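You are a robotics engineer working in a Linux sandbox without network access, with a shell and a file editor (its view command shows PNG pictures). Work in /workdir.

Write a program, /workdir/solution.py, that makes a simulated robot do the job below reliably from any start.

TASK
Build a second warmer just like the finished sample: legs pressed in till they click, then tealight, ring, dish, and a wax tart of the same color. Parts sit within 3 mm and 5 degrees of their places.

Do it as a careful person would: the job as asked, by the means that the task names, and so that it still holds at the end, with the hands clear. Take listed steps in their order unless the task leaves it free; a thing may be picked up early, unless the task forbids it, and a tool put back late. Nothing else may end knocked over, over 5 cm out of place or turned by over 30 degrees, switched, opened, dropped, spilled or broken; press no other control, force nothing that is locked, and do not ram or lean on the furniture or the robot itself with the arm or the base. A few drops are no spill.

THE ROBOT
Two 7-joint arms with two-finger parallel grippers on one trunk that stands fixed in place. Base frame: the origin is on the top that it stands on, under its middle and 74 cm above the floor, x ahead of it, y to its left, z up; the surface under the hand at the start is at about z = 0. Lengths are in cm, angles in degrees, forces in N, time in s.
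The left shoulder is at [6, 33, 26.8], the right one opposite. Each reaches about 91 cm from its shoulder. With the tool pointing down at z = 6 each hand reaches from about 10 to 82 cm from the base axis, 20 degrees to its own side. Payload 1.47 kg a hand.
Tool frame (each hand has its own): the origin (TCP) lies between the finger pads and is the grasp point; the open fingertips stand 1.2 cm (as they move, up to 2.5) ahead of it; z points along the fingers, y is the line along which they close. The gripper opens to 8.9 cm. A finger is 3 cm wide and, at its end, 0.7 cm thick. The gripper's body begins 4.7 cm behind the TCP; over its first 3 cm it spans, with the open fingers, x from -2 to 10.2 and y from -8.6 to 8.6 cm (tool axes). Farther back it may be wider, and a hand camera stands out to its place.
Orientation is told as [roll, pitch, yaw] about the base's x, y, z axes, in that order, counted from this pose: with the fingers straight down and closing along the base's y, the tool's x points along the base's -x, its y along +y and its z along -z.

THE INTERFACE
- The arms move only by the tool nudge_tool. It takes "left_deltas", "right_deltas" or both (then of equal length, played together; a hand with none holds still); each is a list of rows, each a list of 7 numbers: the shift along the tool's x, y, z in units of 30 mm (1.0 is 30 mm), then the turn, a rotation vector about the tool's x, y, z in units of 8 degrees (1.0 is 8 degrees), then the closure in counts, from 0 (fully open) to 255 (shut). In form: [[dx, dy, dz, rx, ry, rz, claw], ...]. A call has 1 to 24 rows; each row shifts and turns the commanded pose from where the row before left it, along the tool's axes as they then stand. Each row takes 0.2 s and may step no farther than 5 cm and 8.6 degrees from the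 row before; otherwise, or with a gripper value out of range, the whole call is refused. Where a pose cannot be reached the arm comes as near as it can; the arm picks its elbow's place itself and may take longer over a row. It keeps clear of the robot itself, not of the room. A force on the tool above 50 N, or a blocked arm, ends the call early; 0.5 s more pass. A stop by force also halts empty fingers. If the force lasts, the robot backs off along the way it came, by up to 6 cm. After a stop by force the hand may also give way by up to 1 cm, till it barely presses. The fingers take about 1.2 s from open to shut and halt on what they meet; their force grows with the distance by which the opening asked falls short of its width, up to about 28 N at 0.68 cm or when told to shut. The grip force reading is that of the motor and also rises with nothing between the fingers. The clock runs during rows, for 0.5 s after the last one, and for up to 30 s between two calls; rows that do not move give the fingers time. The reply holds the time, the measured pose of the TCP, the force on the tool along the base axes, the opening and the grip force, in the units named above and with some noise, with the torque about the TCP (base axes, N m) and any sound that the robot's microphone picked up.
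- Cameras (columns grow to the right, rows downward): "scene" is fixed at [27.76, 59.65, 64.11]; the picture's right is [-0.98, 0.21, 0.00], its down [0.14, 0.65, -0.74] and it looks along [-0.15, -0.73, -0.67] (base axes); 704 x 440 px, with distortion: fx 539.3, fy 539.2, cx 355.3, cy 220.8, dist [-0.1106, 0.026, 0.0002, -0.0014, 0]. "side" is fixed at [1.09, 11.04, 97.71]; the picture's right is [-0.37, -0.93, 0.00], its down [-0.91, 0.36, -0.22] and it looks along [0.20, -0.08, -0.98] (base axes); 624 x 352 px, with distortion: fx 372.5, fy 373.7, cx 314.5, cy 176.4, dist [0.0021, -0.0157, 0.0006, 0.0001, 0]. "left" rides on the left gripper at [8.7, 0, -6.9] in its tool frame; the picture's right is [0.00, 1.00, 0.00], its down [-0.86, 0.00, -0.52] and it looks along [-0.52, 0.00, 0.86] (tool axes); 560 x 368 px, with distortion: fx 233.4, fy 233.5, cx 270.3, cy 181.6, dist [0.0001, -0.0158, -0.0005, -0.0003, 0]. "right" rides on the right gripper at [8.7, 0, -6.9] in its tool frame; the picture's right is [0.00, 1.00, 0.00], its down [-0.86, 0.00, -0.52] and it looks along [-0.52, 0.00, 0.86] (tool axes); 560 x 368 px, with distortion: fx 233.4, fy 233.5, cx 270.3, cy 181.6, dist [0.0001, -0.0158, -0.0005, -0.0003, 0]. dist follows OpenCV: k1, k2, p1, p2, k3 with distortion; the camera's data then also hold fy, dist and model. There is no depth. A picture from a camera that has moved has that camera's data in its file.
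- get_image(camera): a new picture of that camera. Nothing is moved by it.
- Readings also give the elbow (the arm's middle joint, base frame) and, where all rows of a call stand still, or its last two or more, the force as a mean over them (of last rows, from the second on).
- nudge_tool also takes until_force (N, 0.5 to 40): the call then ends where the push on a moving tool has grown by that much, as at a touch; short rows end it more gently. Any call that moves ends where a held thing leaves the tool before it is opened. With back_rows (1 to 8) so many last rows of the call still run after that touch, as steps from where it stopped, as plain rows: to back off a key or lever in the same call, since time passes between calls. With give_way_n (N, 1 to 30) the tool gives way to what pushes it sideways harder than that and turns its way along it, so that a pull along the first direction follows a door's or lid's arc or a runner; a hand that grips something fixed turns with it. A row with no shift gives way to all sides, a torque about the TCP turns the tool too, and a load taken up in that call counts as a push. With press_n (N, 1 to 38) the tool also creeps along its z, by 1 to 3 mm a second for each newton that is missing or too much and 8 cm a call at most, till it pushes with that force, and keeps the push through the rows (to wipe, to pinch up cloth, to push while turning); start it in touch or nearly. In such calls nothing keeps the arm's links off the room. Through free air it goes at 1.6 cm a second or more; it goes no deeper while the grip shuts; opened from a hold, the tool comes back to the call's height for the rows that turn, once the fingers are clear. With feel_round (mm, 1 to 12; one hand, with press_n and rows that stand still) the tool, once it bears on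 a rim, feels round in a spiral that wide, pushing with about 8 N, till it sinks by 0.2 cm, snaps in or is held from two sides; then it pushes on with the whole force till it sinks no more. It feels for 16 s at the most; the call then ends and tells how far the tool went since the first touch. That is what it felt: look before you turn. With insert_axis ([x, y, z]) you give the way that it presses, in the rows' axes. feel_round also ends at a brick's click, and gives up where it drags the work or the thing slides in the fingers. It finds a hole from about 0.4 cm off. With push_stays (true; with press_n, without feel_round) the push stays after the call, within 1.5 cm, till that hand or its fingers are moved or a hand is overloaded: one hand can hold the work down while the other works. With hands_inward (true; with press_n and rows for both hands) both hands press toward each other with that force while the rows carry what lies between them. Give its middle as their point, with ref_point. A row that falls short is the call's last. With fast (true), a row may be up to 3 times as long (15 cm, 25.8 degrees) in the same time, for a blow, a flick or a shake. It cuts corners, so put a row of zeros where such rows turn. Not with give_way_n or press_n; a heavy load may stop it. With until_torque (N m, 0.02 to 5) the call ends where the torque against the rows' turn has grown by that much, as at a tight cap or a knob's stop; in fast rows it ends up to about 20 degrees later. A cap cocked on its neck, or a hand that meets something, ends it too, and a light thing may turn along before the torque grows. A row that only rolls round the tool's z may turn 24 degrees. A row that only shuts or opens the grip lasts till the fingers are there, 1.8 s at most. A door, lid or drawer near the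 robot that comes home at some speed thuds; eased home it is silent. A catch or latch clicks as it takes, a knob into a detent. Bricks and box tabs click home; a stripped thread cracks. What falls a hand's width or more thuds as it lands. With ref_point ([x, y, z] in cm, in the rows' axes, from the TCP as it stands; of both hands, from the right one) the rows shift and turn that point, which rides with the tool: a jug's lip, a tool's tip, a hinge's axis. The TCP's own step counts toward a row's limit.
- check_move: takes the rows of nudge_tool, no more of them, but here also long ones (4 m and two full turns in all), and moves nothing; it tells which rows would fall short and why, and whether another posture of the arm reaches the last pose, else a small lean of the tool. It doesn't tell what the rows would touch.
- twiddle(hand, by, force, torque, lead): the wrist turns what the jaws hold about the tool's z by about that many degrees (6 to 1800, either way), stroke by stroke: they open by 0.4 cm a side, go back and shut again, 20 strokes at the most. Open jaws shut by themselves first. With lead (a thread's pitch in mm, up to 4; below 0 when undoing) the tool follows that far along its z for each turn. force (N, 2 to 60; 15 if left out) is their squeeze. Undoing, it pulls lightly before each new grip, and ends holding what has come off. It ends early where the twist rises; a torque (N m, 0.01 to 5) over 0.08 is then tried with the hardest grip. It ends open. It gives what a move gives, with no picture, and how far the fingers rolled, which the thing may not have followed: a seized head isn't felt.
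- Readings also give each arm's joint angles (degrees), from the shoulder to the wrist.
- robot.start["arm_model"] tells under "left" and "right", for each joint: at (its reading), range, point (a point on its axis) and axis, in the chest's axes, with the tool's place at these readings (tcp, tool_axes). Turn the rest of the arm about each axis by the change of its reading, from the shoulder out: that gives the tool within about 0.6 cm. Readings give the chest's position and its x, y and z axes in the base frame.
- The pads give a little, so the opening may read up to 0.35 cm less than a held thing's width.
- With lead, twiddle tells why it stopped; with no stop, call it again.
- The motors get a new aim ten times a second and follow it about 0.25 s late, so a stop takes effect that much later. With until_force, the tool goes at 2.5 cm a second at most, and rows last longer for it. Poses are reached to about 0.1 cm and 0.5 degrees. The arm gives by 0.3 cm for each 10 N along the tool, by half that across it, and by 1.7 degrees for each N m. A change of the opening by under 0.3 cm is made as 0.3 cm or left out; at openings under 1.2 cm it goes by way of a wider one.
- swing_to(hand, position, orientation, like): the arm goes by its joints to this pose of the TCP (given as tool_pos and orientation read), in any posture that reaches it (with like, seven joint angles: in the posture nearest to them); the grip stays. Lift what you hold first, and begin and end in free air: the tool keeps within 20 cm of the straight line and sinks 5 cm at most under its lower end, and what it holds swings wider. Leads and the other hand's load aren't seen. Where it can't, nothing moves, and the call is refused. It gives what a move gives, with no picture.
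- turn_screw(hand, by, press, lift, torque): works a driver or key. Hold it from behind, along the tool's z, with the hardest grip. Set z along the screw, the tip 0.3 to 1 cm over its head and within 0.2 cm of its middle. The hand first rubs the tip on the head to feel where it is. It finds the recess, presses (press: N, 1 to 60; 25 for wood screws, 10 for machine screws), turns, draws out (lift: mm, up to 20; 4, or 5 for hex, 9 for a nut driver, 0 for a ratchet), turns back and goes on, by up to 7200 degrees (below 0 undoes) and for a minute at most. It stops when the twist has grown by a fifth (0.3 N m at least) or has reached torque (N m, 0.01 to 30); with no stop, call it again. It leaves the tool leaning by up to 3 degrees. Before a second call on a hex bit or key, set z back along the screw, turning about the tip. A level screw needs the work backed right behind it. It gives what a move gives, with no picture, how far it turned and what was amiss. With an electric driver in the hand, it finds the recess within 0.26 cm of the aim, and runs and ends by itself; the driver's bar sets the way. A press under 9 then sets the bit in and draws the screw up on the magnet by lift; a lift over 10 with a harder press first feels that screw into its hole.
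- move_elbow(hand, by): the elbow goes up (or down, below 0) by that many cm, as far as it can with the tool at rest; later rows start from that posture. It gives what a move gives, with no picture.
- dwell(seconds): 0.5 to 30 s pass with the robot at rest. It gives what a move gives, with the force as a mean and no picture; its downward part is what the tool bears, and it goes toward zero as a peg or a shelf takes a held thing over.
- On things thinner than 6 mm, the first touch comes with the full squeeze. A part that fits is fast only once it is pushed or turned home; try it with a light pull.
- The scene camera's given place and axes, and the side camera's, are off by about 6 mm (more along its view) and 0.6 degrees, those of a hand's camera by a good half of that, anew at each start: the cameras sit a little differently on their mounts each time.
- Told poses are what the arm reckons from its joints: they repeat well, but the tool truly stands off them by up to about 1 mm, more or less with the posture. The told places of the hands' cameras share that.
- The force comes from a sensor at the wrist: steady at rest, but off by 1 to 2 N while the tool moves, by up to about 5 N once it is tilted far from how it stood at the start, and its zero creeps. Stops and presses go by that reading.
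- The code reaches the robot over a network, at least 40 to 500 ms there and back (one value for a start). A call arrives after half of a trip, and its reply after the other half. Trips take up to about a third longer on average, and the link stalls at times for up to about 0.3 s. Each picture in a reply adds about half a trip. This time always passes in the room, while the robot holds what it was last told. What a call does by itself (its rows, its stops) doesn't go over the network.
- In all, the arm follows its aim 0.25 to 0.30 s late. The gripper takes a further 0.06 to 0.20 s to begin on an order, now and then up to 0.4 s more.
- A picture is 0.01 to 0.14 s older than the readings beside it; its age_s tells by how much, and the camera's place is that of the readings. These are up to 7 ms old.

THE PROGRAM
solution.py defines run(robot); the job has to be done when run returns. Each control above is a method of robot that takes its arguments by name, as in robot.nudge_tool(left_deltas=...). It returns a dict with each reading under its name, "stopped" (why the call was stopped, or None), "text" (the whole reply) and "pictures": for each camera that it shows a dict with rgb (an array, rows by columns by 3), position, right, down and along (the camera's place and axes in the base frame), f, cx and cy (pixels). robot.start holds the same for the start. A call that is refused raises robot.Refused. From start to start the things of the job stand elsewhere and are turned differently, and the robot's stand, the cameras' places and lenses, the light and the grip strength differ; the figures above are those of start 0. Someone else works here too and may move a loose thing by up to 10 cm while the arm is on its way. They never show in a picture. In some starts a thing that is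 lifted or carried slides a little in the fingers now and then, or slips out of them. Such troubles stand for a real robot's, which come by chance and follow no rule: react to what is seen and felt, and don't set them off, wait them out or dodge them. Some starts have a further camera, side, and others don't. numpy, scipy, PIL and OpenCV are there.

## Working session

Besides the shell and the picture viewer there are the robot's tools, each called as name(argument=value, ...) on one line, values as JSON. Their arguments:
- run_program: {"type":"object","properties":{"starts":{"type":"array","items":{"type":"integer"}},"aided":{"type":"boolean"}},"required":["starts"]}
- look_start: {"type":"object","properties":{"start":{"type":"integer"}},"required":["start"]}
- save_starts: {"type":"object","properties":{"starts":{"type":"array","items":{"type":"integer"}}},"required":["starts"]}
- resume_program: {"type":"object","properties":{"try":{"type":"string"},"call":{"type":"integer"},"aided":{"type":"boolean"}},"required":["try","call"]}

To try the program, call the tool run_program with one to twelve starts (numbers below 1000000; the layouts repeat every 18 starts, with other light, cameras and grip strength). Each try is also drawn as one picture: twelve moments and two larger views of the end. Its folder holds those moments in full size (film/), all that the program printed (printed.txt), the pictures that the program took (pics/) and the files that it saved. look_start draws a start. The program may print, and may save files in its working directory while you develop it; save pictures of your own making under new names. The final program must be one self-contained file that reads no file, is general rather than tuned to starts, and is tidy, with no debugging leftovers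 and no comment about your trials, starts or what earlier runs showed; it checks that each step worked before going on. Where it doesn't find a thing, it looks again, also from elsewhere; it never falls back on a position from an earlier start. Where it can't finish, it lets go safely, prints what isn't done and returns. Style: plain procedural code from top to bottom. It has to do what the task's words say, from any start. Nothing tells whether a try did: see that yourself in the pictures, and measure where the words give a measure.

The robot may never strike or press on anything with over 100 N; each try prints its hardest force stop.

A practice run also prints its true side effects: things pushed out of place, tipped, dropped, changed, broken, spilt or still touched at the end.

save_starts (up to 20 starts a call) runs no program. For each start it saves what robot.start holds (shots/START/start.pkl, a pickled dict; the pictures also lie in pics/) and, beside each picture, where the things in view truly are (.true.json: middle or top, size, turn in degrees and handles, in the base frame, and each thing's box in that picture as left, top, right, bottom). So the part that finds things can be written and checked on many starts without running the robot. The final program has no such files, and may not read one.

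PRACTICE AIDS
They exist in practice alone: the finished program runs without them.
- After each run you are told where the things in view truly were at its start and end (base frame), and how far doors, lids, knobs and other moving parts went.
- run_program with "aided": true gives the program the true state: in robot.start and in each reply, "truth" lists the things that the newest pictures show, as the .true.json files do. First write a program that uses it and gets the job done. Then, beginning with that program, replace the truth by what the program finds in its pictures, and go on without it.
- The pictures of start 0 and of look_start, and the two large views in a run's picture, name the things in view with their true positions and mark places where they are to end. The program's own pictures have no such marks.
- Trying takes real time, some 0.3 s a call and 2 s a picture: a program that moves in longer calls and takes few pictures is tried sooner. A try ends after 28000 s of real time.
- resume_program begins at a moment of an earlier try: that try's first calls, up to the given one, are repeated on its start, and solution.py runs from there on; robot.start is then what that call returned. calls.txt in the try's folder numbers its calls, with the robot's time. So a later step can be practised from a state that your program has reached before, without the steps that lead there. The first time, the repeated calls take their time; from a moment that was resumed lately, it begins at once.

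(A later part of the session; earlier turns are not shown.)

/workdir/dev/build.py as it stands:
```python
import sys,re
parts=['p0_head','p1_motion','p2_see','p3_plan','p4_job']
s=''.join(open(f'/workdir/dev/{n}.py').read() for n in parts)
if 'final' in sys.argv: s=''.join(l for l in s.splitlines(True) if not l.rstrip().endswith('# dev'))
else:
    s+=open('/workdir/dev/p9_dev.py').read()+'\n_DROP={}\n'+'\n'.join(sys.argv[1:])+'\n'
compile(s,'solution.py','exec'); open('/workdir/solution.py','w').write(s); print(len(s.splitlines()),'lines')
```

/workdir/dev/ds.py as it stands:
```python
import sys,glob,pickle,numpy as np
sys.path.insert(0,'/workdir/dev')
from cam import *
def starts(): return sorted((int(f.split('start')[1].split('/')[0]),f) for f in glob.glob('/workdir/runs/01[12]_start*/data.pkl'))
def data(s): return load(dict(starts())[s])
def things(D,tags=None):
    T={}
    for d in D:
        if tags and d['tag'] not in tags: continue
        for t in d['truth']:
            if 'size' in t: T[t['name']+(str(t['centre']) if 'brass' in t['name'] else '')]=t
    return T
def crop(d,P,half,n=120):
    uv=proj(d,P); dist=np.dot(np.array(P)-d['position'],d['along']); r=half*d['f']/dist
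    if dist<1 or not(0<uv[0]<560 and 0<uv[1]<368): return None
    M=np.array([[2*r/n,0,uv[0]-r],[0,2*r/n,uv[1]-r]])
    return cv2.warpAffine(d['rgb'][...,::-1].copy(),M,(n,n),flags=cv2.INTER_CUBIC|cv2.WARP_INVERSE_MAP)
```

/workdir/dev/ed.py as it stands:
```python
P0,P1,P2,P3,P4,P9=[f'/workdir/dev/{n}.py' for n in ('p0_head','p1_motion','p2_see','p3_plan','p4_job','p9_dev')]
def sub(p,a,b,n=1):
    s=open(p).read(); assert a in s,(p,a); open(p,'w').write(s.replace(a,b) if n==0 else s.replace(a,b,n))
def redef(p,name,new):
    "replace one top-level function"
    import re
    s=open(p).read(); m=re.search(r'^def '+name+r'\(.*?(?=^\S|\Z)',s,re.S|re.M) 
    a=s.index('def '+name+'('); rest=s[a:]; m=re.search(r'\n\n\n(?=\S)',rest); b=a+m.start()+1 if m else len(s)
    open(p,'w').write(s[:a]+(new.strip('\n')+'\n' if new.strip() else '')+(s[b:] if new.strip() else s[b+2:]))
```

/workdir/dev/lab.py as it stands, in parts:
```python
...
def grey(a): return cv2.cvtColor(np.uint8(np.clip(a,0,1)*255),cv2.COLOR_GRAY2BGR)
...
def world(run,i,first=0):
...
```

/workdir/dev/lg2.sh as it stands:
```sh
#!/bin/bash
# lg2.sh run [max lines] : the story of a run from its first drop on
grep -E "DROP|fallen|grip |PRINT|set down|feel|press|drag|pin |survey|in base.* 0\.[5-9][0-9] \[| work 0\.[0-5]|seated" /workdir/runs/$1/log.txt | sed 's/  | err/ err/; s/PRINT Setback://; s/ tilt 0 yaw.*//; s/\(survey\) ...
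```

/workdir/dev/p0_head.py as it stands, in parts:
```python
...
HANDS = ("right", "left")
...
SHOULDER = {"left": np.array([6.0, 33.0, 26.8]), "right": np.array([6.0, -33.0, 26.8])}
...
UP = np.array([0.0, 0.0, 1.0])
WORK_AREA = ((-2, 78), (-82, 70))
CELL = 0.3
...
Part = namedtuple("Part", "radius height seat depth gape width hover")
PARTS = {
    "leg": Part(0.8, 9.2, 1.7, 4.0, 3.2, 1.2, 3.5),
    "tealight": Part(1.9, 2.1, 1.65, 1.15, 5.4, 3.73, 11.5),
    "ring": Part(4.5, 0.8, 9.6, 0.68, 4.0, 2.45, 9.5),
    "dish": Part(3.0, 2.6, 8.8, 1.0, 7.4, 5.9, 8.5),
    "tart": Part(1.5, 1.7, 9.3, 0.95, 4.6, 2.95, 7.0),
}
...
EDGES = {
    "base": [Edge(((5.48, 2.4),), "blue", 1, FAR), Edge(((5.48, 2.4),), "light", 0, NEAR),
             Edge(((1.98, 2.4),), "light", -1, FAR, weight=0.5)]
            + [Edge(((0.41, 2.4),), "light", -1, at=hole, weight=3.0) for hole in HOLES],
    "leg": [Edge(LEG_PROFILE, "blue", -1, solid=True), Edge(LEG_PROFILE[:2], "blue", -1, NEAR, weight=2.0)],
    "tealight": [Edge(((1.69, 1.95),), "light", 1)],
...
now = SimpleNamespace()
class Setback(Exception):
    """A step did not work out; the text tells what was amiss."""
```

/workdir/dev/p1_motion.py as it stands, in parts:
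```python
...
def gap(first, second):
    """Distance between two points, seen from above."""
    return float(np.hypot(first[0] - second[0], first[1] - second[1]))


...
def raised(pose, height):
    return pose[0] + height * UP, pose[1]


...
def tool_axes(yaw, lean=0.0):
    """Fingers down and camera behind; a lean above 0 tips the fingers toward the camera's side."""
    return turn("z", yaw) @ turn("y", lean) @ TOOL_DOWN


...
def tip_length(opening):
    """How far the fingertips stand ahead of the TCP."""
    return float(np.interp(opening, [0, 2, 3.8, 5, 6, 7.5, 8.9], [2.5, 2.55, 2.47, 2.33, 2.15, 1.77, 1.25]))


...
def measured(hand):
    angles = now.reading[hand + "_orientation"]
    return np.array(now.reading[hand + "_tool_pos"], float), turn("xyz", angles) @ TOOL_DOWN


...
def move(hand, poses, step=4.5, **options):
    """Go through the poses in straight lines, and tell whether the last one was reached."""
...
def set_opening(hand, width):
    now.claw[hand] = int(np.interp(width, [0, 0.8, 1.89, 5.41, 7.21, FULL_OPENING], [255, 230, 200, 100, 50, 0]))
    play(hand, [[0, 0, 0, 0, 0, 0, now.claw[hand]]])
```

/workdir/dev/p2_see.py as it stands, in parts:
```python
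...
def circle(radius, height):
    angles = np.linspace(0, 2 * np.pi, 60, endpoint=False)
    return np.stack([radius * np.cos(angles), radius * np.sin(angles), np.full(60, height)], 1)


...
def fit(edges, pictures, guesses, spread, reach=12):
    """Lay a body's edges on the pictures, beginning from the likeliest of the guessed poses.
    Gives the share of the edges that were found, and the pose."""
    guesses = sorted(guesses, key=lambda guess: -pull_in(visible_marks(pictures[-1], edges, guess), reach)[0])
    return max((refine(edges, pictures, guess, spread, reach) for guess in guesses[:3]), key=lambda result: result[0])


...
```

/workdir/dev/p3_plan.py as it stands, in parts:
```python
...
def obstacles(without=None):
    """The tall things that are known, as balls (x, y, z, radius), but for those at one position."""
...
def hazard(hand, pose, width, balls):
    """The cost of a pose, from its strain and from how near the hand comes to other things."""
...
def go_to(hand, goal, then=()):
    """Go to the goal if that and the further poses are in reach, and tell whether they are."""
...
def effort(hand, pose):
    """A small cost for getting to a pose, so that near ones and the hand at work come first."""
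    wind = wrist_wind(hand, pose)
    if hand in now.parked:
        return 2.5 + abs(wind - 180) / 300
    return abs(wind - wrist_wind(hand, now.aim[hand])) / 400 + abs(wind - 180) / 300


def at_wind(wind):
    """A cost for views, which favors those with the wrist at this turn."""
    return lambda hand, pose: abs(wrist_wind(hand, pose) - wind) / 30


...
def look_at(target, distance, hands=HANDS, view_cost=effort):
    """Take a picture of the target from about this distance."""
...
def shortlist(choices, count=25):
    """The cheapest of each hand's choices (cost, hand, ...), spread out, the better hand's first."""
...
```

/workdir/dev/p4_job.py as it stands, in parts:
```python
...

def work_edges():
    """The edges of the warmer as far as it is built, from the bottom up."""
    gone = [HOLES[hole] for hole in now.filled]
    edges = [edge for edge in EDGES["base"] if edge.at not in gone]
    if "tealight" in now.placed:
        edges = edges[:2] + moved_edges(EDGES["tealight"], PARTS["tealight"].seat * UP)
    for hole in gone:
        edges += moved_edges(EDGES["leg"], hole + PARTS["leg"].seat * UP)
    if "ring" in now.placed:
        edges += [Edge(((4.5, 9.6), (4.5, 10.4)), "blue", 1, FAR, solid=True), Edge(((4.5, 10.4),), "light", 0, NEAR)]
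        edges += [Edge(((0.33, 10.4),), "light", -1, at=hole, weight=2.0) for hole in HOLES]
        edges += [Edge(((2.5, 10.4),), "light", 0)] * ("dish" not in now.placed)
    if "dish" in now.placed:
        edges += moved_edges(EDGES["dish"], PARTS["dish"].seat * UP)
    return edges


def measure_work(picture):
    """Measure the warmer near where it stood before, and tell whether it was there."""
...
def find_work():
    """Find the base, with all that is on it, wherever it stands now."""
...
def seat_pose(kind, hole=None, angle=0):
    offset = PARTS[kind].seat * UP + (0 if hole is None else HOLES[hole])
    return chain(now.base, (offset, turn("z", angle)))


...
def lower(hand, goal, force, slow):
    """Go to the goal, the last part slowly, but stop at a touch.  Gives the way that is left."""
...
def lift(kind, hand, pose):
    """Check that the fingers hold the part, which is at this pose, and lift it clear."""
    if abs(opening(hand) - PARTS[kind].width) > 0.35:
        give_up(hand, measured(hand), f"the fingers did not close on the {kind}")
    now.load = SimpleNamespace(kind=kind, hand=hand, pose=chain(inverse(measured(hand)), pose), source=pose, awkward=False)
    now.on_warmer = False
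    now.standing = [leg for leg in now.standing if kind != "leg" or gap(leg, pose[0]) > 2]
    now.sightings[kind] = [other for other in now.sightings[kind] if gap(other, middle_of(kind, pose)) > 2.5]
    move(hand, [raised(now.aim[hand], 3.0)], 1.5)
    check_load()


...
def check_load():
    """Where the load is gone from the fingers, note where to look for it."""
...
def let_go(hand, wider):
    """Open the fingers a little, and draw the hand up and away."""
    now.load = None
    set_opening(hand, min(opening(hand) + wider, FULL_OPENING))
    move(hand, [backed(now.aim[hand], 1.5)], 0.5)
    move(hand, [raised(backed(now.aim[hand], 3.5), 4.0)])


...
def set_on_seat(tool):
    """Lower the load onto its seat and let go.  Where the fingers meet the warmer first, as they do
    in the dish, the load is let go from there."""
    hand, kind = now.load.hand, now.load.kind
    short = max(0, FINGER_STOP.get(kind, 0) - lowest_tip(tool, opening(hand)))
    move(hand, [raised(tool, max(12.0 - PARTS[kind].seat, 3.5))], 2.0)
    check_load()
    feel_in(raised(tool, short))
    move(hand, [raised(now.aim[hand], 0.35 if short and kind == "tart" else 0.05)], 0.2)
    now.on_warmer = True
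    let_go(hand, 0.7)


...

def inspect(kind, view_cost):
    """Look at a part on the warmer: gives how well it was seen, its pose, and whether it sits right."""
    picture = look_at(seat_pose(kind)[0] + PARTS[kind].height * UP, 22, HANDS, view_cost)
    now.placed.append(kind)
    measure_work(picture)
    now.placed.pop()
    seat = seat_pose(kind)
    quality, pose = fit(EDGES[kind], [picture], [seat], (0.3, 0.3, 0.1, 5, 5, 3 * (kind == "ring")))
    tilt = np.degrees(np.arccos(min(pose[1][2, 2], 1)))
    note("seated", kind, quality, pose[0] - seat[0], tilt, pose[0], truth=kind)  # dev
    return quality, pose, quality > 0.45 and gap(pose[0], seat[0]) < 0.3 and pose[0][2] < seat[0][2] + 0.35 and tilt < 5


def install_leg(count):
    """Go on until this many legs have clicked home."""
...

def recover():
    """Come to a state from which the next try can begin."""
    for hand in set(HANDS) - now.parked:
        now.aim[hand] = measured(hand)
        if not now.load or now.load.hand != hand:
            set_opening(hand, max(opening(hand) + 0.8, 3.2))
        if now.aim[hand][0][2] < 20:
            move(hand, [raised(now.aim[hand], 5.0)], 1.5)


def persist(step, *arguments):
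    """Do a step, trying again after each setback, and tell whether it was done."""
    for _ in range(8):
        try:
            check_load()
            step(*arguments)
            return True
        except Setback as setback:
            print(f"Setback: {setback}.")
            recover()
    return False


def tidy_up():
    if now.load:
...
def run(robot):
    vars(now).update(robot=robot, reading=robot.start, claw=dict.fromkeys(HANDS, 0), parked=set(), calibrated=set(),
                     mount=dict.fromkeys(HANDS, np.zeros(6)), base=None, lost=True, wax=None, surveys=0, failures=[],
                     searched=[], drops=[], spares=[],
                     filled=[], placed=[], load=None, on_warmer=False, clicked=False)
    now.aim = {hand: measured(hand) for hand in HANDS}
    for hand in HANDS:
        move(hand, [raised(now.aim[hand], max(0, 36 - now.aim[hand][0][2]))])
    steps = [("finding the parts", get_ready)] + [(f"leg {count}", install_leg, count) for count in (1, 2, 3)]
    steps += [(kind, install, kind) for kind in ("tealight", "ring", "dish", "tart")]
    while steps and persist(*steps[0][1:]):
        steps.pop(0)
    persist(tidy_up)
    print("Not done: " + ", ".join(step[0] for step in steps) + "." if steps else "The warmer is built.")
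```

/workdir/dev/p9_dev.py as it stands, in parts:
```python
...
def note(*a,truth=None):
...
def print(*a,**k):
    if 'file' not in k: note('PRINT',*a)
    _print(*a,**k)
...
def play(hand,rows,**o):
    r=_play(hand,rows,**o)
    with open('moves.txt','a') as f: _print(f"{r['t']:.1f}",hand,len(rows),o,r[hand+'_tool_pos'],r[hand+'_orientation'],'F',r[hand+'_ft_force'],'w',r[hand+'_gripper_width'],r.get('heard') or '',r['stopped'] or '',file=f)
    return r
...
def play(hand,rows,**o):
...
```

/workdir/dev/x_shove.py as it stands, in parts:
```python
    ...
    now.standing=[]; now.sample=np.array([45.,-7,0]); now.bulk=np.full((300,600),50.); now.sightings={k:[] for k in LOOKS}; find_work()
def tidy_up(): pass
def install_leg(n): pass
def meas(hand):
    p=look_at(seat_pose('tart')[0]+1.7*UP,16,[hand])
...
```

```bash
cd /workdir && grep -E "EXP|PRINT" runs/026_start8/log.txt | cut -c1-200
```

```text
863 #1 EXP 0.63 0.94 0.77 base [17.02 -0.97] dish [0.13 0.05] tart [0.35 0.01] 
874 #1 EXP push 3 [-0.35 -0.01] left 0.58 moved [-0.31 0.06 -0.03] [-0.1, -1.3, 4.6] [1.4, -0.5, 4.6] 
878 #2 EXP 0.61 0.94 0.72 base [17.03 -0.97] dish [0.09 0.06] tart [0.02 0.01] 
886 #2 EXP push 3 [-0.02 -0.01] left 0.62 moved [0.02 0.02 -0.01] [-0.4, -1.0, 4.2] [-0.4, -1.4, 4.3] 
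890 #3 EXP 0.61 0.94 0.73 base [17.03 -1.00] dish [0.10 0.06] tart [0.02 -0.00] 
900 #3 EXP push 3 [-0.02 0.30] left 0.61 moved [-0.05 0.38 0.02] [-1.0, -1.5, 4.8] [0.5, -0.5, 1.8] 
904 #4 EXP 0.62 0.94 0.71 base [17.03 -1.01] dish [0.08 0.11] tart [-0.02 0.30] 
913 #4 EXP push 2 [0.02 -0.30] left 0.60 moved [0.02 -0.28 0.01] [-0.7, 0.4, 3.9] [-0.2, 1.8, 2.1] 
917 #5 EXP 0.58 0.93 0.79 base [17.04 -1.00] dish [0.08 0.11] tart [-0.03 -0.10] 
927 #5 EXP push 1.50 [-0.37 0.10] left 0.61 moved [-0.33 0.08 0.00] [0.1, -0.9, 2.1] [1.1, -0.7, 2.6] 
931 #6 EXP 0.61 0.94 0.78 base [17.04 -0.99] dish [-0.03 0.12] tart [-0.22 -0.02] 
940 #6 EXP push 3 [0.22 0.02] left 0.63 moved [0.18 0.08 0.03] [-0.5, -1.4, 4.9] [-0.6, -0.1, 2.5] 
944 #7 EXP 0.53 0.95 0.81 base [17.05 -1.00] dish [-0.03 0.11] tart [-0.07 0.03] 
953 #7 EXP push 5 [0.07 -0.33] left 0.61 moved [0.08 -0.09 0.02] [-1.7, -2.2, 7.6] [-0.5, 2.5, 4.8] 
957 #8 EXP 0.64 0.93 0.79 base [17.03 -0.98] dish [0.00 0.08] tart [0.02 -0.06] 
966 #8 EXP push 5 [-0.02 0.06] left 0.61 moved [0.03 0.03 0.00] [-1.4, -0.4, 6.3] [-1.0, -1.2, 5.1] 
970 #9 EXP 0.61 0.93 0.78 base [17.04 -0.97] dish [0.02 0.10] tart [0.05 -0.02] 
980 #9 EXP push 3 [0.55 0.02] left 0.62 moved [0.46 0.06 0.01] [-0.5, -1.3, 4.7] [-1.3, -0.1, 2.8] 
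984 #10 EXP 0.62 0.93 0.81 base [17.03 -0.98] dish [0.08 0.11] tart [0.28 -0.01] 
994 #10 EXP push 3 [-0.28 0.01] left 0.64 moved [-0.33 0.08 0.00] [-0.7, -1.3, 4.5] [1.4, 0.6, 1.8] 
998 #11 EXP 0.64 0.95 0.78 base [17.04 -0.97] dish [0.08 0.12] tart [-0.09 0.02] 
998 #11 PRINT The warmer is built. 
```

```bash
cd /workdir && python3 - <<'EOF'
import sys; sys.path.insert(0,'/workdir/dev')
from ed import *
sub(P0,'"tart": Part(1.5, 1.7, 9.3, 0.95, 4.6, 2.95, 7.0)','"tart": Part(1.5, 1.7, 9.3, 0.9, 4.6, 2.95, 7.0)')
sub(P4,"    let_go(hand, 0.7)\n","    let_go(hand, 0.35 if kind == \"tart\" else 0.7)\n")
sub(P4,'''def work_edges():
    """The edges of the warmer as far as it is built, from the bottom up."""''','''def work_edges(with_dish=True):
    """The edges of the warmer as far as it is built, from the bottom up."""''')
sub(P4,'''    if "dish" in now.placed:
        edges += moved''','''    if "dish" in now.placed and with_dish:
        edges += moved''')
redef(P4,'inspect','''
def inspect(kind, view_cost):
    """Look at a part on the warmer: gives how well it was seen, its pose, and whether it sits right."""
    picture = look_at(seat_pose(kind)[0] + PARTS[kind].height * UP, 22, HANDS, view_cost)
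    now.placed.append(kind)
    measure_work(picture)
    now.placed.pop()
    seat = seat_pose(kind)
    quality, pose = fit(EDGES[kind], [picture], [seat], (0.3, 0.3, 0.1, 5, 5, 3 * (kind == "ring")))
    tilt = np.degrees(np.arccos(min(pose[1][2, 2], 1)))
    note("seated", kind, quality, pose[0] - seat[0], tilt, pose[0], truth=kind)  # dev
    in_place = gap(pose[0], seat[0]) < 0.3 and pose[0][2] < seat[0][2] + 0.35 and tilt < 5
    return quality, pose, quality > 0.45 and (in_place or kind == "tart")
''')
sub(P4,'''            now.on_warmer = False
            return
    if quality > 0.45:''','''            now.on_warmer = False
            return
        if now.lost:
            find_work()
    if quality > 0.45:''')
sub(P4,'''def recover():''','''def slide_tart(position, way):
    """Slide the tart along the floor of the dish, with the shut fingertips resting on its top."""
    top, balls = position + (PARTS["tart"].height + tip_length(0)) * UP, obstacles(without=position)
    tools = [(hand, (top, tool_axes(yaw))) for hand, yaw in product(HANDS, range(0, 360, 15))]
    for _, hand, tool in shortlist([(hazard(hand, tool, 0, balls) + effort(hand, tool), hand, tool) for hand, tool in tools]):
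        if go_to(hand, raised(tool, 3.0), [raised(tool, -0.8)]):
            set_opening(hand, 0)
            lower(hand, raised(tool, -0.5), 2, 1.2)
            touched = now.reading["stopped"]
            if touched:
                play(hand, [[0, 0, 0, 0, 0, 0, now.claw[hand]]] * 3, press_n=2.5)
                now.aim[hand] = measured(hand)
                move(hand, [(now.aim[hand][0] + way, now.aim[hand][1])], 0.06, press_n=2.5)
                now.aim[hand] = measured(hand)
            move(hand, [raised(now.aim[hand], 4.0)], 1.0)
            set_opening(hand, 5.0)
            return
    raise Setback("no hand can reach the tart")


def center_tart():
    """See to it that the tart stands in the middle, both of the dish and of the whole warmer."""
    for view_cost in (effort, effort, at_wind(90), effort):
        picture = look_at(seat_pose("tart")[0] + PARTS["tart"].height * UP, 18, HANDS, view_cost)
        if not measure_work(picture):
            find_work()
            continue
        now.base = fit(work_edges(with_dish=False), [picture], [now.base], (0.3, 0.3, 0.1, 0, 0, 2))[1]
        (_, dish), (quality, tart) = (fit(EDGES[kind], [picture], [seat_pose(kind)], (0.5, 0.5, 0, 0, 0, 0), 15)
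                                      for kind in ("dish", "tart"))
        way = ((now.base[0] + dish[0]) / 2 - tart[0]) * [1, 1, 0]
        note("center", quality, "dish", (dish[0] - now.base[0])[:2], "tart", (tart[0] - now.base[0])[:2], np.linalg.norm(way))  # dev
        if quality > 0.4 and np.linalg.norm(way) < 0.14:
            return
        if quality > 0.4:
            slide_tart(tart[0], way)
    raise Setback("the tart is not in the middle of the dish")


def recover():''')
redef(P4,'persist','''
def persist(step, *arguments):
    """Do a step, trying again after each setback, and tell whether it was done."""
    for attempt in range(8):
        try:
            if attempt:
                recover()
            check_load()
            step(*arguments)
            return True
        except (Setback, now.robot.Refused) as setback:
            print(f"Setback: {setback}.")
    return False
''')
sub(P4,'''def tidy_up():
    if now.load:''','''def tidy_up():
    recover()
    if now.load:''')
sub(P4,'''for kind in ("tealight", "ring", "dish", "tart")]
''','''for kind in ("tealight", "ring", "dish", "tart")] + [("centering the tart", center_tart)]
''')
EOF
sed -i 's/|seated"/|seated|center"/' dev/lg2.sh
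python3 dev/build.py "_DROP={'leg':(0.6,2,0,3)}"
```

```text
1654 lines
```

run_program(starts=[20,21,26,29], aided=true)

```text
start 20: the program ran to its end; ended at 775 s after 539 calls; force stops 0; side effects: none; picture: runs/027_start20/film.png
truly, at the start (base frame, cm): warmer base middle [16.4, 3.3, 1.2], turned -58.0 degrees; tall tealight middle [22.6, 36.2, 1.1], turned 14.0 degrees; warmer ring middle [37.1, -13.1, 0.4], turned -82.0 degrees; warmer dish middle [8.4, -15.3, 1.3], turned 156.0 degrees; pink wax tart middle [29.3, 20.9, 0.9], turned -52.0 degrees; brass leg middle [40.9, 23.6, 5.9], turned -87.0 degrees; brass leg middle [41.1, 18.6, 5.9], turned -87.0 degrees; brass leg middle [41.4, 13.6, 5.9], turned -87.0 degrees; sample warmer middle [45.0, 3.0, 7.7], turned -90.0 degrees; ring rest middle [26.5, -12.0, 0.5], turned -90.0 degrees; green wax tart middle [34.0, -22.0, 0.9], turned -90.0 degrees; leg block middle [41.1, 18.6, 1.0], turned -87.0 degrees; leaflet middle [55.6, -35.0, 13.3], turned 90.0 degrees; carousel turntable middle [73.0, -7.0, 10.3], turned 90.0 degrees
truly, at the end (base frame, cm): warmer base middle [16.4, 3.2, 1.2], turned -58.0 degrees; tall tealight middle [16.3, 3.3, 2.7], turned -94.0 degrees; warmer ring middle [16.3, 3.3, 10.0], turned -57.0 degrees; warmer dish middle [16.4, 3.4, 10.1], turned 110.0 degrees; pink wax tart middle [16.4, 3.3, 10.2], turned -90.0 degrees; brass leg middle [13.2, 4.9, 6.3], turned -83.0 degrees; brass leg middle [16.5, -0.3, 6.3], turned -119.0 degrees; brass leg middle [19.4, 5.2, 6.3], turned -115.0 degrees
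Setback: the leg slipped out of the fingers.
Setback: the leg slipped out of the fingers.
Setback: the leg did not go into its seat.
Setback: the leg slipped out of the fingers.
Setback: the leg slipped out of the fingers.
Setback: the fingers did not close on the dish.
The warmer is built.

start 21: the program ran to its end; ended at 1571 s after 1668 calls; force stops 0; side effects: wm dish is still touched; picture: runs/027_start21/film.png
truly, at the start (base frame, cm): warmer base middle [27.5, -9.9, 1.2], turned -90.0 degrees; tall tealight middle [12.2, -13.5, 1.1], turned 13.0 degrees; warmer ring middle [35.2, -26.4, 1.4], turned -135.0 degrees; warmer dish middle [6.5, -22.6, 1.3], turned -130.0 degrees; pink wax tart middle [20.5, 1.0, 0.9], turned -171.0 degrees; brass leg middle [37.5, 15.5, 5.9], turned -98.0 degrees; brass leg middle [36.8, 10.6, 5.9], turned -98.0 degrees; brass leg middle [36.1, 5.6, 5.9], turned -98.0 degrees; sample warmer middle [45.0, -12.0, 7.7], turned -90.0 degrees; ring rest middle [30.6, -26.0, 0.5], turned -108.0 degrees; green wax tart middle [34.0, -37.0, 0.9], turned -90.0 degrees; leaflet middle [55.6, -50.0, 13.3], turned 90.0 degrees; leg block middle [36.8, 10.6, 1.0], turned -98.0 degrees; carousel turntable middle [73.0, -22.0, 10.3], turned 90.0 degrees
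truly, at the end (base frame, cm): warmer base middle [27.5, -10.0, 1.2], turned -89.0 degrees; tall tealight middle [27.5, -10.0, 2.7], turned -158.0 degrees; warmer ring middle [27.5, -9.9, 10.0], turned -89.0 degrees; warmer dish middle [6.0, -23.2, 9.6], turned -132.0 degrees; pink wax tart middle [20.5, 1.0, 0.9], turned -171.0 degrees; brass leg middle [25.7, -6.9, 6.3], turned -39.0 degrees; brass leg middle [25.8, -13.1, 6.3], turned -147.0 degrees; brass leg middle [31.1, -9.9, 6.3], turned -95.0 degrees; ring rest middle [30.6, -25.9, 0.5], turned -108.0 degrees; green wax tart middle [34.0, -37.0, 0.9], turned -90.0 degrees; sample warmer middle [45.0, -12.0, 7.7], turned -90.0 degrees
Setback: the leg slipped out of the fingers.
Setback: the leg slipped out of the fingers.
Setback: the fingers did not close on the tealight.
Setback: the dish could not be brought to the warmer.
Setback: something lies where the dish was to be set down.
Setback: there is no place to set the dish down.
Setback: there is no place to set the dish down.
Setback: there is no place to set the dish down.
Setback: there is no place to set the dish down.
Setback: there is no place to set the dish down.
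Setback: there is no place to set the dish down.
Setback: there is no place to set the dish down.
Setback: there is no place to set the dish down.
Setback: there is no place to set the dish down.
Setback: there is no place to set the dish down.
Setback: there is no place to set the dish down.
Setback: there is no place to set the dish down.
Setback: there is no place to set the dish down.
Setback: there is no place to set the dish down.
Not done: dish, tart, centering the tart.

start 26: the program ran to its end; ended at 446 s after 351 calls; force stops 0; side effects: none; picture: runs/027_start26/film.png
truly, at the start (base frame, cm): warmer base middle [16.5, -3.7, 1.2], turned -40.0 degrees; tall tealight middle [13.8, 11.5, 1.1], turned -139.0 degrees; warmer ring middle [27.1, -21.0, 1.4], turned 50.0 degrees; warmer dish middle [10.5, -19.3, 1.3], turned 126.0 degrees; pink wax tart middle [31.4, 26.8, 0.9], turned -143.0 degrees; brass leg middle [44.5, 15.8, 5.9], turned -102.0 degrees; brass leg middle [43.4, 10.9, 5.9], turned -102.0 degrees; brass leg middle [42.4, 6.0, 5.9], turned -102.0 degrees; sample warmer middle [45.0, -7.0, 7.7], turned -90.0 degrees; leg block middle [43.4, 10.9, 1.0], turned -102.0 degrees; carousel turntable middle [73.0, -17.0, 10.3], turned 90.0 degrees; ring rest middle [26.5, -22.0, 0.5], turned -90.0 degrees; green wax tart middle [34.0, -32.0, 0.9], turned -90.0 degrees; leaflet middle [55.6, -45.0, 13.3], turned 90.0 degrees
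truly, at the end (base frame, cm): warmer base middle [16.5, -3.6, 1.2], turned -40.0 degrees; tall tealight middle [16.4, -3.6, 2.7], turned -134.0 degrees; warmer ring middle [16.4, -3.6, 10.0], turned 80.0 degrees; warmer dish middle [16.3, -3.6, 10.1], turned 87.0 degrees; pink wax tart middle [16.4, -3.5, 10.2], turned -65.0 degrees; brass leg middle [18.8, -0.9, 6.3], turned -106.0 degrees; brass leg middle [17.7, -7.0, 6.3], turned -119.0 degrees; brass leg middle [12.9, -3.0, 6.3], turned -156.0 degrees
Setback: the leg slipped out of the fingers.
Setback: the leg slipped out of the fingers.
The warmer is built.

start 29: the program ran to its end; ended at 534 s after 397 calls; force stops 0; side effects: none; picture: runs/027_start29/film.png
truly, at the start (base frame, cm): warmer base middle [24.2, -8.1, 1.2], turned 5.0 degrees; tall tealight middle [24.8, 5.4, 1.1], turned -36.0 degrees; warmer ring middle [38.1, -26.7, 0.4], turned 52.0 degrees; warmer dish middle [23.6, -46.9, 1.3], turned 127.0 degrees; pink wax tart middle [52.5, 12.6, 0.9], turned -79.0 degrees; brass leg middle [33.1, 16.3, 5.9], turned -79.0 degrees; brass leg middle [34.0, 11.4, 5.9], turned -79.0 degrees; brass leg middle [35.0, 6.5, 5.9], turned -79.0 degrees; sample warmer middle [45.0, -12.0, 7.7], turned -90.0 degrees; ring rest middle [26.5, -27.0, 0.5], turned -90.0 degrees; green wax tart middle [34.0, -37.0, 0.9], turned -90.0 degrees; leg block middle [34.0, 11.4, 1.0], turned -79.0 degrees; leaflet middle [55.6, -50.0, 13.3], turned 90.0 degrees; carousel turntable middle [73.0, -22.0, 10.3], turned 90.0 degrees
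truly, at the end (base frame, cm): warmer base middle [24.2, -8.1, 1.2], turned 5.0 degrees; tall tealight middle [24.2, -8.1, 2.7], turned -16.0 degrees; warmer ring middle [24.2, -8.1, 10.0], turned -115.0 degrees; warmer dish middle [24.2, -8.1, 10.1], turned -107.0 degrees; pink wax tart middle [24.2, -8.1, 10.2], turned 136.0 degrees; brass leg middle [23.9, -4.5, 6.3], turned -44.0 degrees; brass leg middle [27.5, -9.6, 6.3], turned -148.0 degrees; brass leg middle [21.2, -10.2, 6.3], turned -103.0 degrees
Setback: the leg slipped out of the fingers.
Setback: the leg slipped out of the fingers.
Setback: the fingers did not get round the ring.
The warmer is built.
```

```bash
cd /workdir && dev/lg2.sh 027_start21 26 "grip tealight"; grep -n "check" runs/027_start21/moves.txt | awk -F: '$2+0>0' | awk '{split($1,a,":"); if (a[2]>560 && a[2]<720) print}' | cut -c1-260 | head -24
```

```text
382 #30 grip tealight right cost 2.48 yaw -105.00 lean .00 crowd .00 at [.45 -.00 3.42] True 
395 #31  the fingers did not close on the tealight. 
470 #41 survey standing 0
490 #42 grip tealight left cost 1.17 yaw -120.00 lean .00 crowd .15 at [.45 -.00 3.42] True 
525 #44 feel tealight 0 0 left .28 True
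535 #45 seated tealight .89 [-.02 -.04 -.01] 1.24 [27.30 -9.93 1.67] err [-.20 .07 .02]
548 #46 grip ring left cost .49 yaw 45.32 lean .15 crowd .00 at [1.62 -2.81 2.65] True 
577 #48 feel ring 0 0 left .08 True
586 #49 seated ring .76 [-.03 -.01 .06] .70 [27.30 -9.86 9.62] err [-.20 .04 .02]
600 #50 grip dish left cost 11.48 yaw -120.00 lean 15.00 crowd 2.91 at [-.04 -.00 3.69] True 
655 #52 set down dish left .23 [6.31 -22.54 .00] 
671 #53 grip dish left cost 11.46 yaw -120.00 lean 15.00 crowd 2.89 at [-.04 -.00 3.69] True 
726 #55 set down dish left .25 [6.31 -22.56 .00] 
741 #56 grip dish left cost 12.01 yaw -105.00 lean 15.00 crowd 3.09 at [-.04 -.00 3.69] True 
796 #58 set down dish left .24 [6.26 -22.61 .00] 
814 #59 grip dish left cost 12.01 yaw -105.00 lean 15.00 crowd 3.09 at [-.04 -.00 3.69] True 
868 #61 set down dish left .30 [6.29 -22.67 .00] 
873 #61  the dish could not be brought to the warmer. 
887 #62 grip dish left cost 12.03 yaw -105.00 lean 15.00 crowd 2.80 at [-.04 -.00 3.69] True 
943 #64 set down dish left .29 [6.17 -22.84 .00] 
958 #65 grip dish left cost 10.85 yaw -105.00 lean 15.00 crowd 1.50 at [-.04 -.00 3.69] True 
1013 #67 set down dish left .28 [6.11 -22.98 .00] 
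1028 #68 grip dish left cost 10.63 yaw -105.00 lean 15.00 crowd 1.28 at [-.04 -.00 3.69] True 
1083 #70 set down dish left .28 [6.00 -22.97 .00] 
1098 #71 grip dish left cost 10.48 yaw -105.00 lean 15.00 crowd 1.28 at [-.04 -.00 3.69] True 
1148 #73 set down dish left 4.08 [5.86 -23.07 .00] 
274:561.0 check left route [24.1 -9.9 21.7] -269.3 [16, 16, 22, 22] every row is in reach
285:582.9 check left route [ 28.1 -12.4  22.3] -255.0 [21, 22, 22] every row is in reach
288:586.5 check left route [ 11.  -18.   12.1] -135.0 [22, 17, 16, 12] every row is in reach
291:594.1 check left route [  7.3 -20.9  10.9] -120.0 [31, 31, 11] every row is in reach
300:613.6 check left route [27.3 -9.8 21. ] 61.2 [33, 33, 17, 21, 21] left hand would fall short: row 1, 2 (row 1: the arm would meet the other arm; short by 18.3 cm and 0.0 degrees; another posture of the arm reaches the last pose)
301:613.6 check left detour [27.3 -9.8 21. ] 61.2 [33, 33, 18, 24, 30, 30, 30, 30, 25, 21, 21] left hand would fall short: row 1, 2 (row 1: the arm would meet the other arm; short by 18.3 cm and 0.0 degrees; another posture of the arm reaches the last pose)
302:613.6 check left route [27.3 -9.9 21. ] -178.8 [33, 33, 21, 21] left hand would fall short: row 1, 2 (row 1: the arm would meet the other arm; short by 18.3 cm and 0.0 degrees; another posture of the arm reaches the last pose)
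303:613.6 check left detour [27.3 -9.9 21. ] -178.8 [33, 33, 18, 24, 30, 30, 30, 26, 21, 21] left hand would fall short: row 1, 2 (row 1: the arm would meet the other arm; short by 18.3 cm and 0.0 degrees; another posture of the arm reaches the last pose)
304:613.6 check left route [27.3 -9.8 21. ] -238.8 [33, 33, 21, 21] left hand would fall short: row 1, 2 (row 1: the arm would meet the other arm; short by 18.3 cm and 0.0 degrees; another posture of the arm reaches the last pose)
305:613.6 check left detour [27.3 -9.8 21. ] -238.8 [33, 33, 18, 24, 30, 30, 30, 30, 25, 21, 21] left hand would fall short: row 1, 2 (row 1: the arm would meet the other arm; short by 18.3 cm and 0.0 degrees; another posture of the arm reaches the last pose)
306:613.6 check left route [27.4 -9.8 21. ] 1.2 [33, 33, 17, 17, 21, 21] left hand would fall short: row 1, 2, 3 (row 1: the arm would meet the other arm; short by 18.3 cm and 0.0 degrees; another posture of the arm reaches the last pose)
307:613.6 check left detour [27.4 -9.8 21. ] 1.2 [33, 33, 18, 24, 30, 30, 30, 30, 30, 25, 21, 21] left hand would fall short: row 1, 2 (row 1: the arm would meet the other arm; short by 18.3 cm and 0.0 degrees; another posture of the arm reaches the last pose)
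308:613.6 check left route [27.3 -9.9 21. ] -118.8 [33, 33, 21, 21] left hand would fall short: row 1, 2 (row 1: the arm would meet the other arm; short by 18.3 cm and 0.0 degrees; another posture of the arm reaches the last pose)
309:613.6 check left detour [27.3 -9.9 21. ] -118.8 [33, 33, 18, 24, 30, 30, 25, 21, 21] left hand would fall short: row 1, 2 (row 1: the arm would meet the other arm; short by 18.3 cm and 0.0 degrees; another posture of the arm reaches the last pose)
310:613.6 check left route [26.   8.  12.2] -224.7 [33, 33, 17, 17, 12] left hand would fall short: row 1, 2 (row 1: the arm would meet the other arm; short by 18.3 cm and 0.0 degrees; another posture of the arm reaches the last pose)
311:613.6 check left detour [26.   8.  12.2] -224.7 [33, 33, 18, 24, 30, 30, 30, 30, 23, 12, 12] left hand would fall short: row 1, 2 (row 1: the arm would meet the other arm; short by 18.3 cm and 0.0 degrees; another posture of the arm reaches the last pose)
312:613.6 check left route [26.  12.  12.2] -224.7 [33, 33, 17, 14, 12] left hand would fall short: row 1, 2 (row 1: the arm would meet the other arm; short by 18.3 cm and 0.0 degrees; another posture of the arm reaches the last pose)
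313:613.6 check left detour [26.  12.  12.2] -224.7 [33, 33, 18, 24, 30, 30, 30, 30, 21, 12, 12] left hand would fall short: row 1, 2 (row 1: the arm would meet the other arm; short by 18.3 cm and 0.0 degrees; another posture of the arm reaches the last pose)
314:613.6 check left route [22.  12.  12.2] -224.7 [33, 33, 17, 14, 12] left hand would fall short: row 1, 2 (row 1: the arm would meet the other arm; short by 18.3 cm and 0.0 degrees; another posture of the arm reaches the last pose)
315:613.6 check left detour [22.  12.  12.2] -224.7 [33, 33, 18, 24, 30, 30, 30, 30, 23, 12, 12] left hand would fall short: row 1, 2 (row 1: the arm would meet the other arm; short by 18.3 cm and 0.0 degrees; another posture of the arm reaches the last pose)
316:613.6 check left route [26.   8.  12.2] -179.7 [33, 33, 17, 17, 12] left hand would fall short: row 1, 2 (row 1: the arm would meet the other arm; short by 18.3 cm and 0.0 degrees; another posture of the arm reaches the last pose)
317:613.6 check left detour [26.   8.  12.2] -179.7 [33, 33, 18, 24, 30, 30, 30, 26, 12, 12] left hand would fall short: row 1, 2 (row 1: the arm would meet the other arm; short by 18.3 cm and 0.0 degrees; another posture of the arm reaches the last pose)
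318:613.6 check left route [26.  16.  12.2] -224.7 [33, 33, 17, 12, 12] left hand would fall short: row 1, 2 (row 1: the arm would meet the other arm; short by 18.3 cm and 0.0 degrees; another posture of the arm reaches the last pose)
319:613.6 check left detour [26.  16.  12.2] -224.7 [33, 33, 18, 24, 30, 30, 30, 30, 21, 12, 12] left hand would fall short: row 1, 2 (row 1: the arm would meet the other arm; short by 18.3 cm and 0.0 degrees; another posture of the arm reaches the last pose)
```

View /workdir/runs/027_start21/film.png

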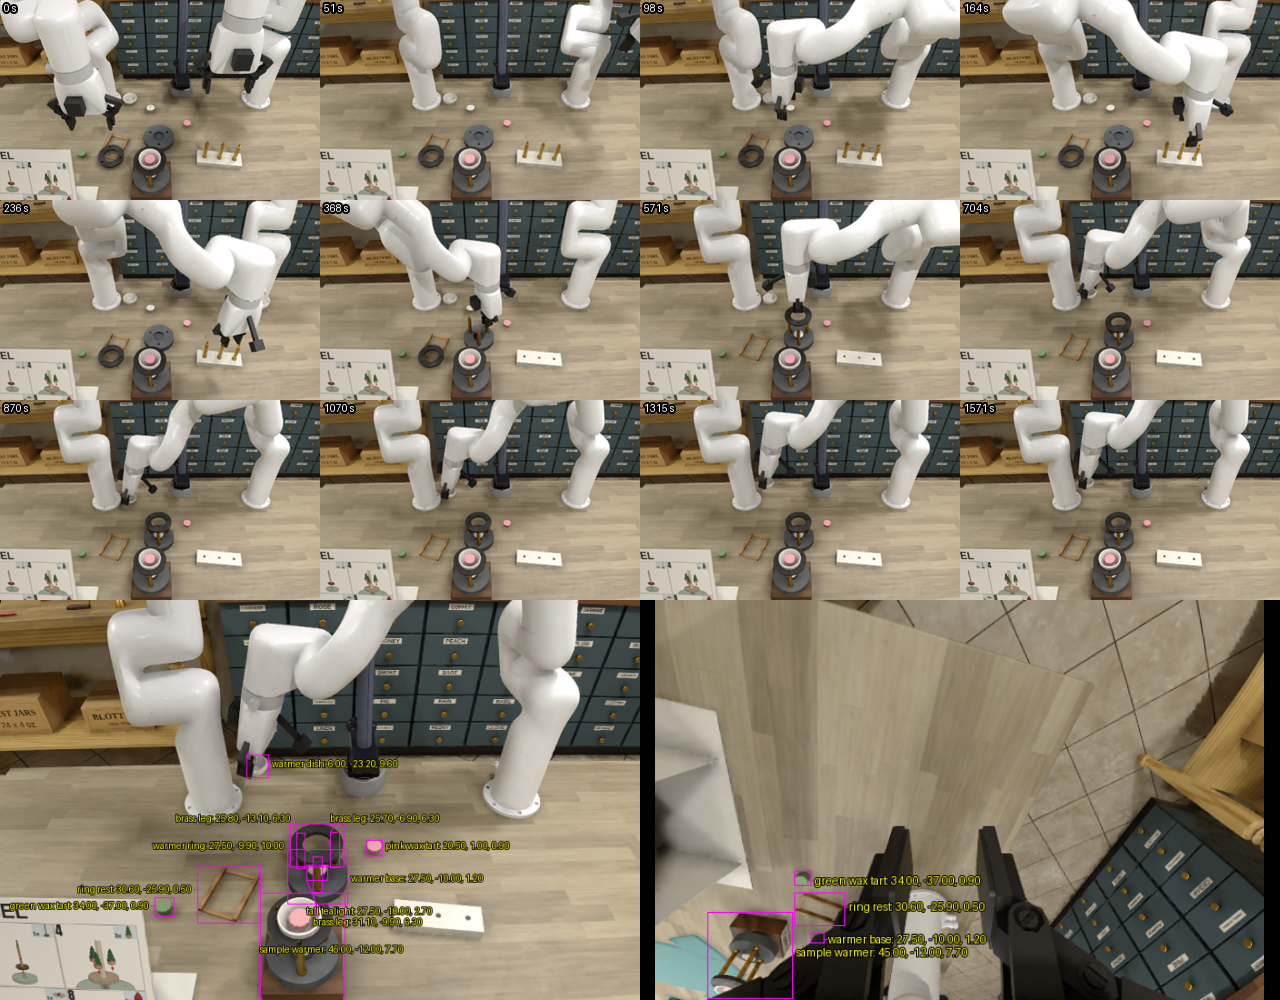

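```bash
cd /workdir && W=170 dev/lg2.sh 027_start20 34; grep -B5 -A3 "get round" runs/027_start29/log.txt | cut -c1-170; grep -h center runs/027_*/log.txt
```

```text
154 #18 FORCED DROP leg [41.11 18.45 12.00] 
154 #18 DROP ended 
154 #18  the leg slipped out of the fingers. 
170 #19 grip leg right cost .27 yaw -90.00 lean .00 crowd .00 at [.00 .00 7.73] True 
185 #20 FORCED DROP leg [41.14 18.53 11.98] 
185 #20 DROP ended 
185 #20  the leg slipped out of the fingers. 
201 #21 grip leg right cost .27 yaw -90.00 lean .00 crowd .00 at [.00 .00 7.73] True 
220 #23 feel leg 0 0 left 2.68 True
221 #23  the leg did not go into its seat. 
232 #24 feel leg 0 0 left .32 True
237 #24 press 5 [.02 .05 -.13] F [.80 .10 14.00] True 
250 #25 grip leg right cost 1.04 yaw -120.00 lean .00 crowd .00 at [.00 .00 7.73] True 
261 #26  the leg slipped out of the fingers. 
271 #27 grip leg right cost 1.02 yaw -120.00 lean .00 crowd .00 at [.00 .00 7.73] True 
284 #28  the leg slipped out of the fingers. 
302 #31 fallen .29 .36 .34 .27 .29 .94 [.01 .00 1.00] [41.01 23.43 5.97] err [.01 -.07 .07]
308 #31 grip leg right cost .64 yaw -75.00 lean .00 crowd .00 at [.00 .00 7.73] True 
330 #33 feel leg 0 0 left .23 True
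335 #33 press 5 [.02 -.04 -.15] F [.30 -1.10 15.80] True 
355 #36 fallen .16 .26 .34 .19 .29 .93 [.01 .00 1.00] [40.97 23.41 5.94] err [-.03 -.09 .04]
384 #39 fallen None None 
437 #47 survey standing 1
450 #48 grip leg left cost .24 yaw -195.00 lean .00 crowd .00 at [.00 .00 7.73] True 
472 #50 feel leg 0 0 left .07 True
478 #50 press 6 [.00 -.04 -.17] F [-2.70 2.50 19.60] True 
492 #51 grip tealight left cost 8.89 yaw -165.00 lean 30.00 crowd .00 at [.64 -.00 3.09] True 
517 #53 set down tealight left .23 [22.00 16.00 .00] 
527 #54 grip tealight left cost 1.15 yaw -225.00 lean .00 crowd .00 at [.45 -.00 3.42] True 
551 #56 feel tealight 0 0 left .95 True
557 #56 feel tealight .13 0 left .40 True
565 #57 seated tealight .56 [-.11 -.04 .00] 3.29 [16.38 3.11 1.64] err [.08 -.19 -.01]
575 #58 grip ring left cost 3.16 yaw -232.59 lean .63 crowd 1.95 at [2.81 -1.63 2.65] True 
600 #60 feel ring 0 0 left .03 True
332 #33 work 0.92 [24.15 -8.12 0.02] 94.96  | err [-0.05 -0.02 0.02] tilt 0 yaw 95
332 #33 seated tealight 0.90 [-0.01 -0.02 0.00] 1.89 [24.14 -8.14 1.67]  | err [-0.06 -0.04 0.02] tilt 0 yaw 74
336 #34 recognize ring 0.96 [38.09 -26.74 0.03]  | err [-0.01 -0.04 0.03] tilt 0 yaw 22
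340 #34 grip ring right cost 1.43 yaw -68.60 lean 0.18 crowd 1.04 at [1.62 2.81 2.65] True 
341 #35 pregrasp ring 0.95 [38.06 -26.72 0.01]  | err [-0.04 -0.02 0.01] tilt 0 yaw 22
347 #35 PRINT Setback: the fingers did not get round the ring. 
353 #36 recognize ring 0.92 [40.05 -29.07 0.02]  | err [-0.05 0.03 0.02] tilt 0 yaw 22
363 #36 grip ring right cost 3.52 yaw 81.72 lean 0.16 crowd 1.32 at [-0.00 -3.25 2.65] True 
364 #37 pregrasp ring 0.89 [40.01 -29.13 0.05]  | err [-0.09 -0.03 0.05] tilt 0 yaw 22
712 #72 center 0.79 dish [0.05 0.06] tart [0.25 0.03] 0.23 
728 #73 center 0.79 dish [0.03 0.10] tart [0.05 0.19] 0.14 
759 #74 center 0.86 dish [0.08 0.10] tart [0.10 0.08] 0.07 
1545 #73 PRINT Not done: dish, tart, centering the tart. 
436 #46 center 0.78 dish [-0.07 -0.00] tart [-0.06 0.11] 0.11 
487 #48 center 0.79 dish [0.02 -0.02] tart [-0.04 -0.16] 0.15 
501 #49 center 0.79 dish [-0.03 -0.10] tart [-0.01 -0.20] 0.15 
519 #50 center 0.85 dish [-0.00 0.02] tart [0.03 0.02] 0.03 
```

```bash
cd /workdir && awk '$1>212 && $1<223' runs/027_start20/moves.txt | cut -c1-230; grep -E "^2[12][0-9] " runs/027_start20/log.txt | cut -c1-170; grep -B7 -A3 "close on the dish" runs/027_start20/log.txt | cut -c1-170
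```

```text
215.0 right 11 {} [13.14, 4.92, 12.96] [-0.3, -0.4, -102.5] F [0.3, -0.1, -1.0] w 1.16  
215.9 right 1 {} [13.2, 4.97, 12.92] [-0.3, -0.4, -102.5] F [0.3, -0.1, -0.9] w 1.16  
217.4 right 1 {} [13.2, 4.96, 12.89] [-0.3, -0.4, -103.2] F [0.3, 0.0, -0.8] w 1.16  
218.9 right 4 {'until_force': 4} [13.16, 4.96, 12.04] [-0.3, -0.4, -103.2] F [0.5, 0.1, 0.5] w 1.16  stopped in row 4 (right hand): the force on the tool changed by as much as was asked; the commanded pose now lies on the row's li
220.0 right 2 {'until_force': 4} [13.18, 4.99, 12.04] [-0.3, -0.4, -103.2] F [0.6, 0.3, 0.6] w 1.16  stopped in row 2 (right hand): the force on the tool changed by as much as was asked; the commanded pose now lies on the row's li
221.2 right 2 {} [13.17, 4.96, 15.54] [-0.3, -0.4, -103.7] F [0.4, 0.2, -1.0] w 1.16  
222.8 right 4 {} [13.14, 4.96, 20.52] [-0.3, -0.4, -103.7] F [0.2, 0.0, -1.0] w 1.16  
222.8 check right route [16.5 -0.3 12.9] -103.4 [21, 13, 13] every row is in reach
216 #23 load leg 0.24 [0.03 -0.06 -0.27] in tool [-0.01 0.08 7.96] [13.23 4.90 4.96]  | err [0.03 -0.10 2.26] tilt 0 yaw 90
216 #23 work 0.89 [16.36 3.28 -0.03] 31.73  | err [-0.04 -0.02 -0.03] tilt 0 yaw 32
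220 #23 feel leg 0 0 left 2.68 True off [0.01 -0.01] 
221 #23 PRINT Setback: the leg did not go into its seat. 
226 #24 load leg 0.89 [0.03 0.05 -2.33] in tool [0.13 0.07 10.02] [16.48 -0.28 2.85]  | err [0.08 0.02 0.15] tilt 0 yaw 90
226 #24 work 0.96 [16.36 3.23 -0.01] 32.21  | err [-0.04 -0.07 -0.01] tilt 0 yaw 32
590 #60 work 0.94 [16.45 3.16 -0.03] 32.52  | err [0.05 -0.14 -0.03] tilt 0 yaw 32
600 #60 feel ring 0 0 left 0.03 True off [-0.03 -0.03] 
608 #61 work 0.75 [16.46 3.18 -0.06] 32.65  | err [0.06 -0.12 -0.06] tilt 0 yaw 32
608 #61 seated ring 0.91 [-0.03 0.01 -0.02] 0.84 [16.43 3.19 9.52]  | err [0.13 -0.01 -0.08] tilt 0 yaw 33
612 #62 recognize dish 0.91 [8.47 -15.41 0.00]  | err [0.07 -0.11 0.00] tilt 0 yaw 6
616 #62 grip dish left cost 1.24 yaw -150.00 lean 0.00 crowd 0.61 at [0.45 -0.00 3.77] True 
618 #63 pregrasp dish 0.90 [8.50 -15.42 0.00]  | err [0.10 -0.12 0.00] tilt 0 yaw 6
627 #63 PRINT Setback: the fingers did not close on the dish. 
634 #64 recognize dish 0.14 [7.63 -28.83 0.00]  | err [4.33 -14.43 0.00] tilt 0 yaw 3
634 #64 recognize dish 0.92 [3.39 -14.53 0.00]  | err [0.09 -0.13 0.00] tilt 0 yaw 3
638 #64 grip dish left cost 0.76 yaw -225.00 lean 0.00 crowd 0.47 at [0.45 -0.00 3.77] True 
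```

```bash
cd /workdir/dev && cat > v_bulk.py <<'EOF'
from lab import *
ims=[]
for run in sys.argv[1:]:
    world(run,8)
    im=grey(np.clip(0.5+now.bulk/20,0,1)); im[now.bulk<=0]=(0,0,200)
    for p in (*SHOULDER.values(),now.sample,now.base[0],np.zeros(3)):
        c=((p[:2]-np.array(WORK_AREA)[:,0])/CELL).astype(int); cv2.circle(im,(int(c[1]),int(c[0])),18,(0,200,0),1)
    ims.append(im)
cv2.imwrite('/workdir/dev/v.png',np.vstack([np.hstack(ims[i:i+2]) for i in range(0,len(ims),2)]))
EOF
python3 v_bulk.py 027_start21 027_start20 023_start17 022_start16
```

```text
(no output)
```

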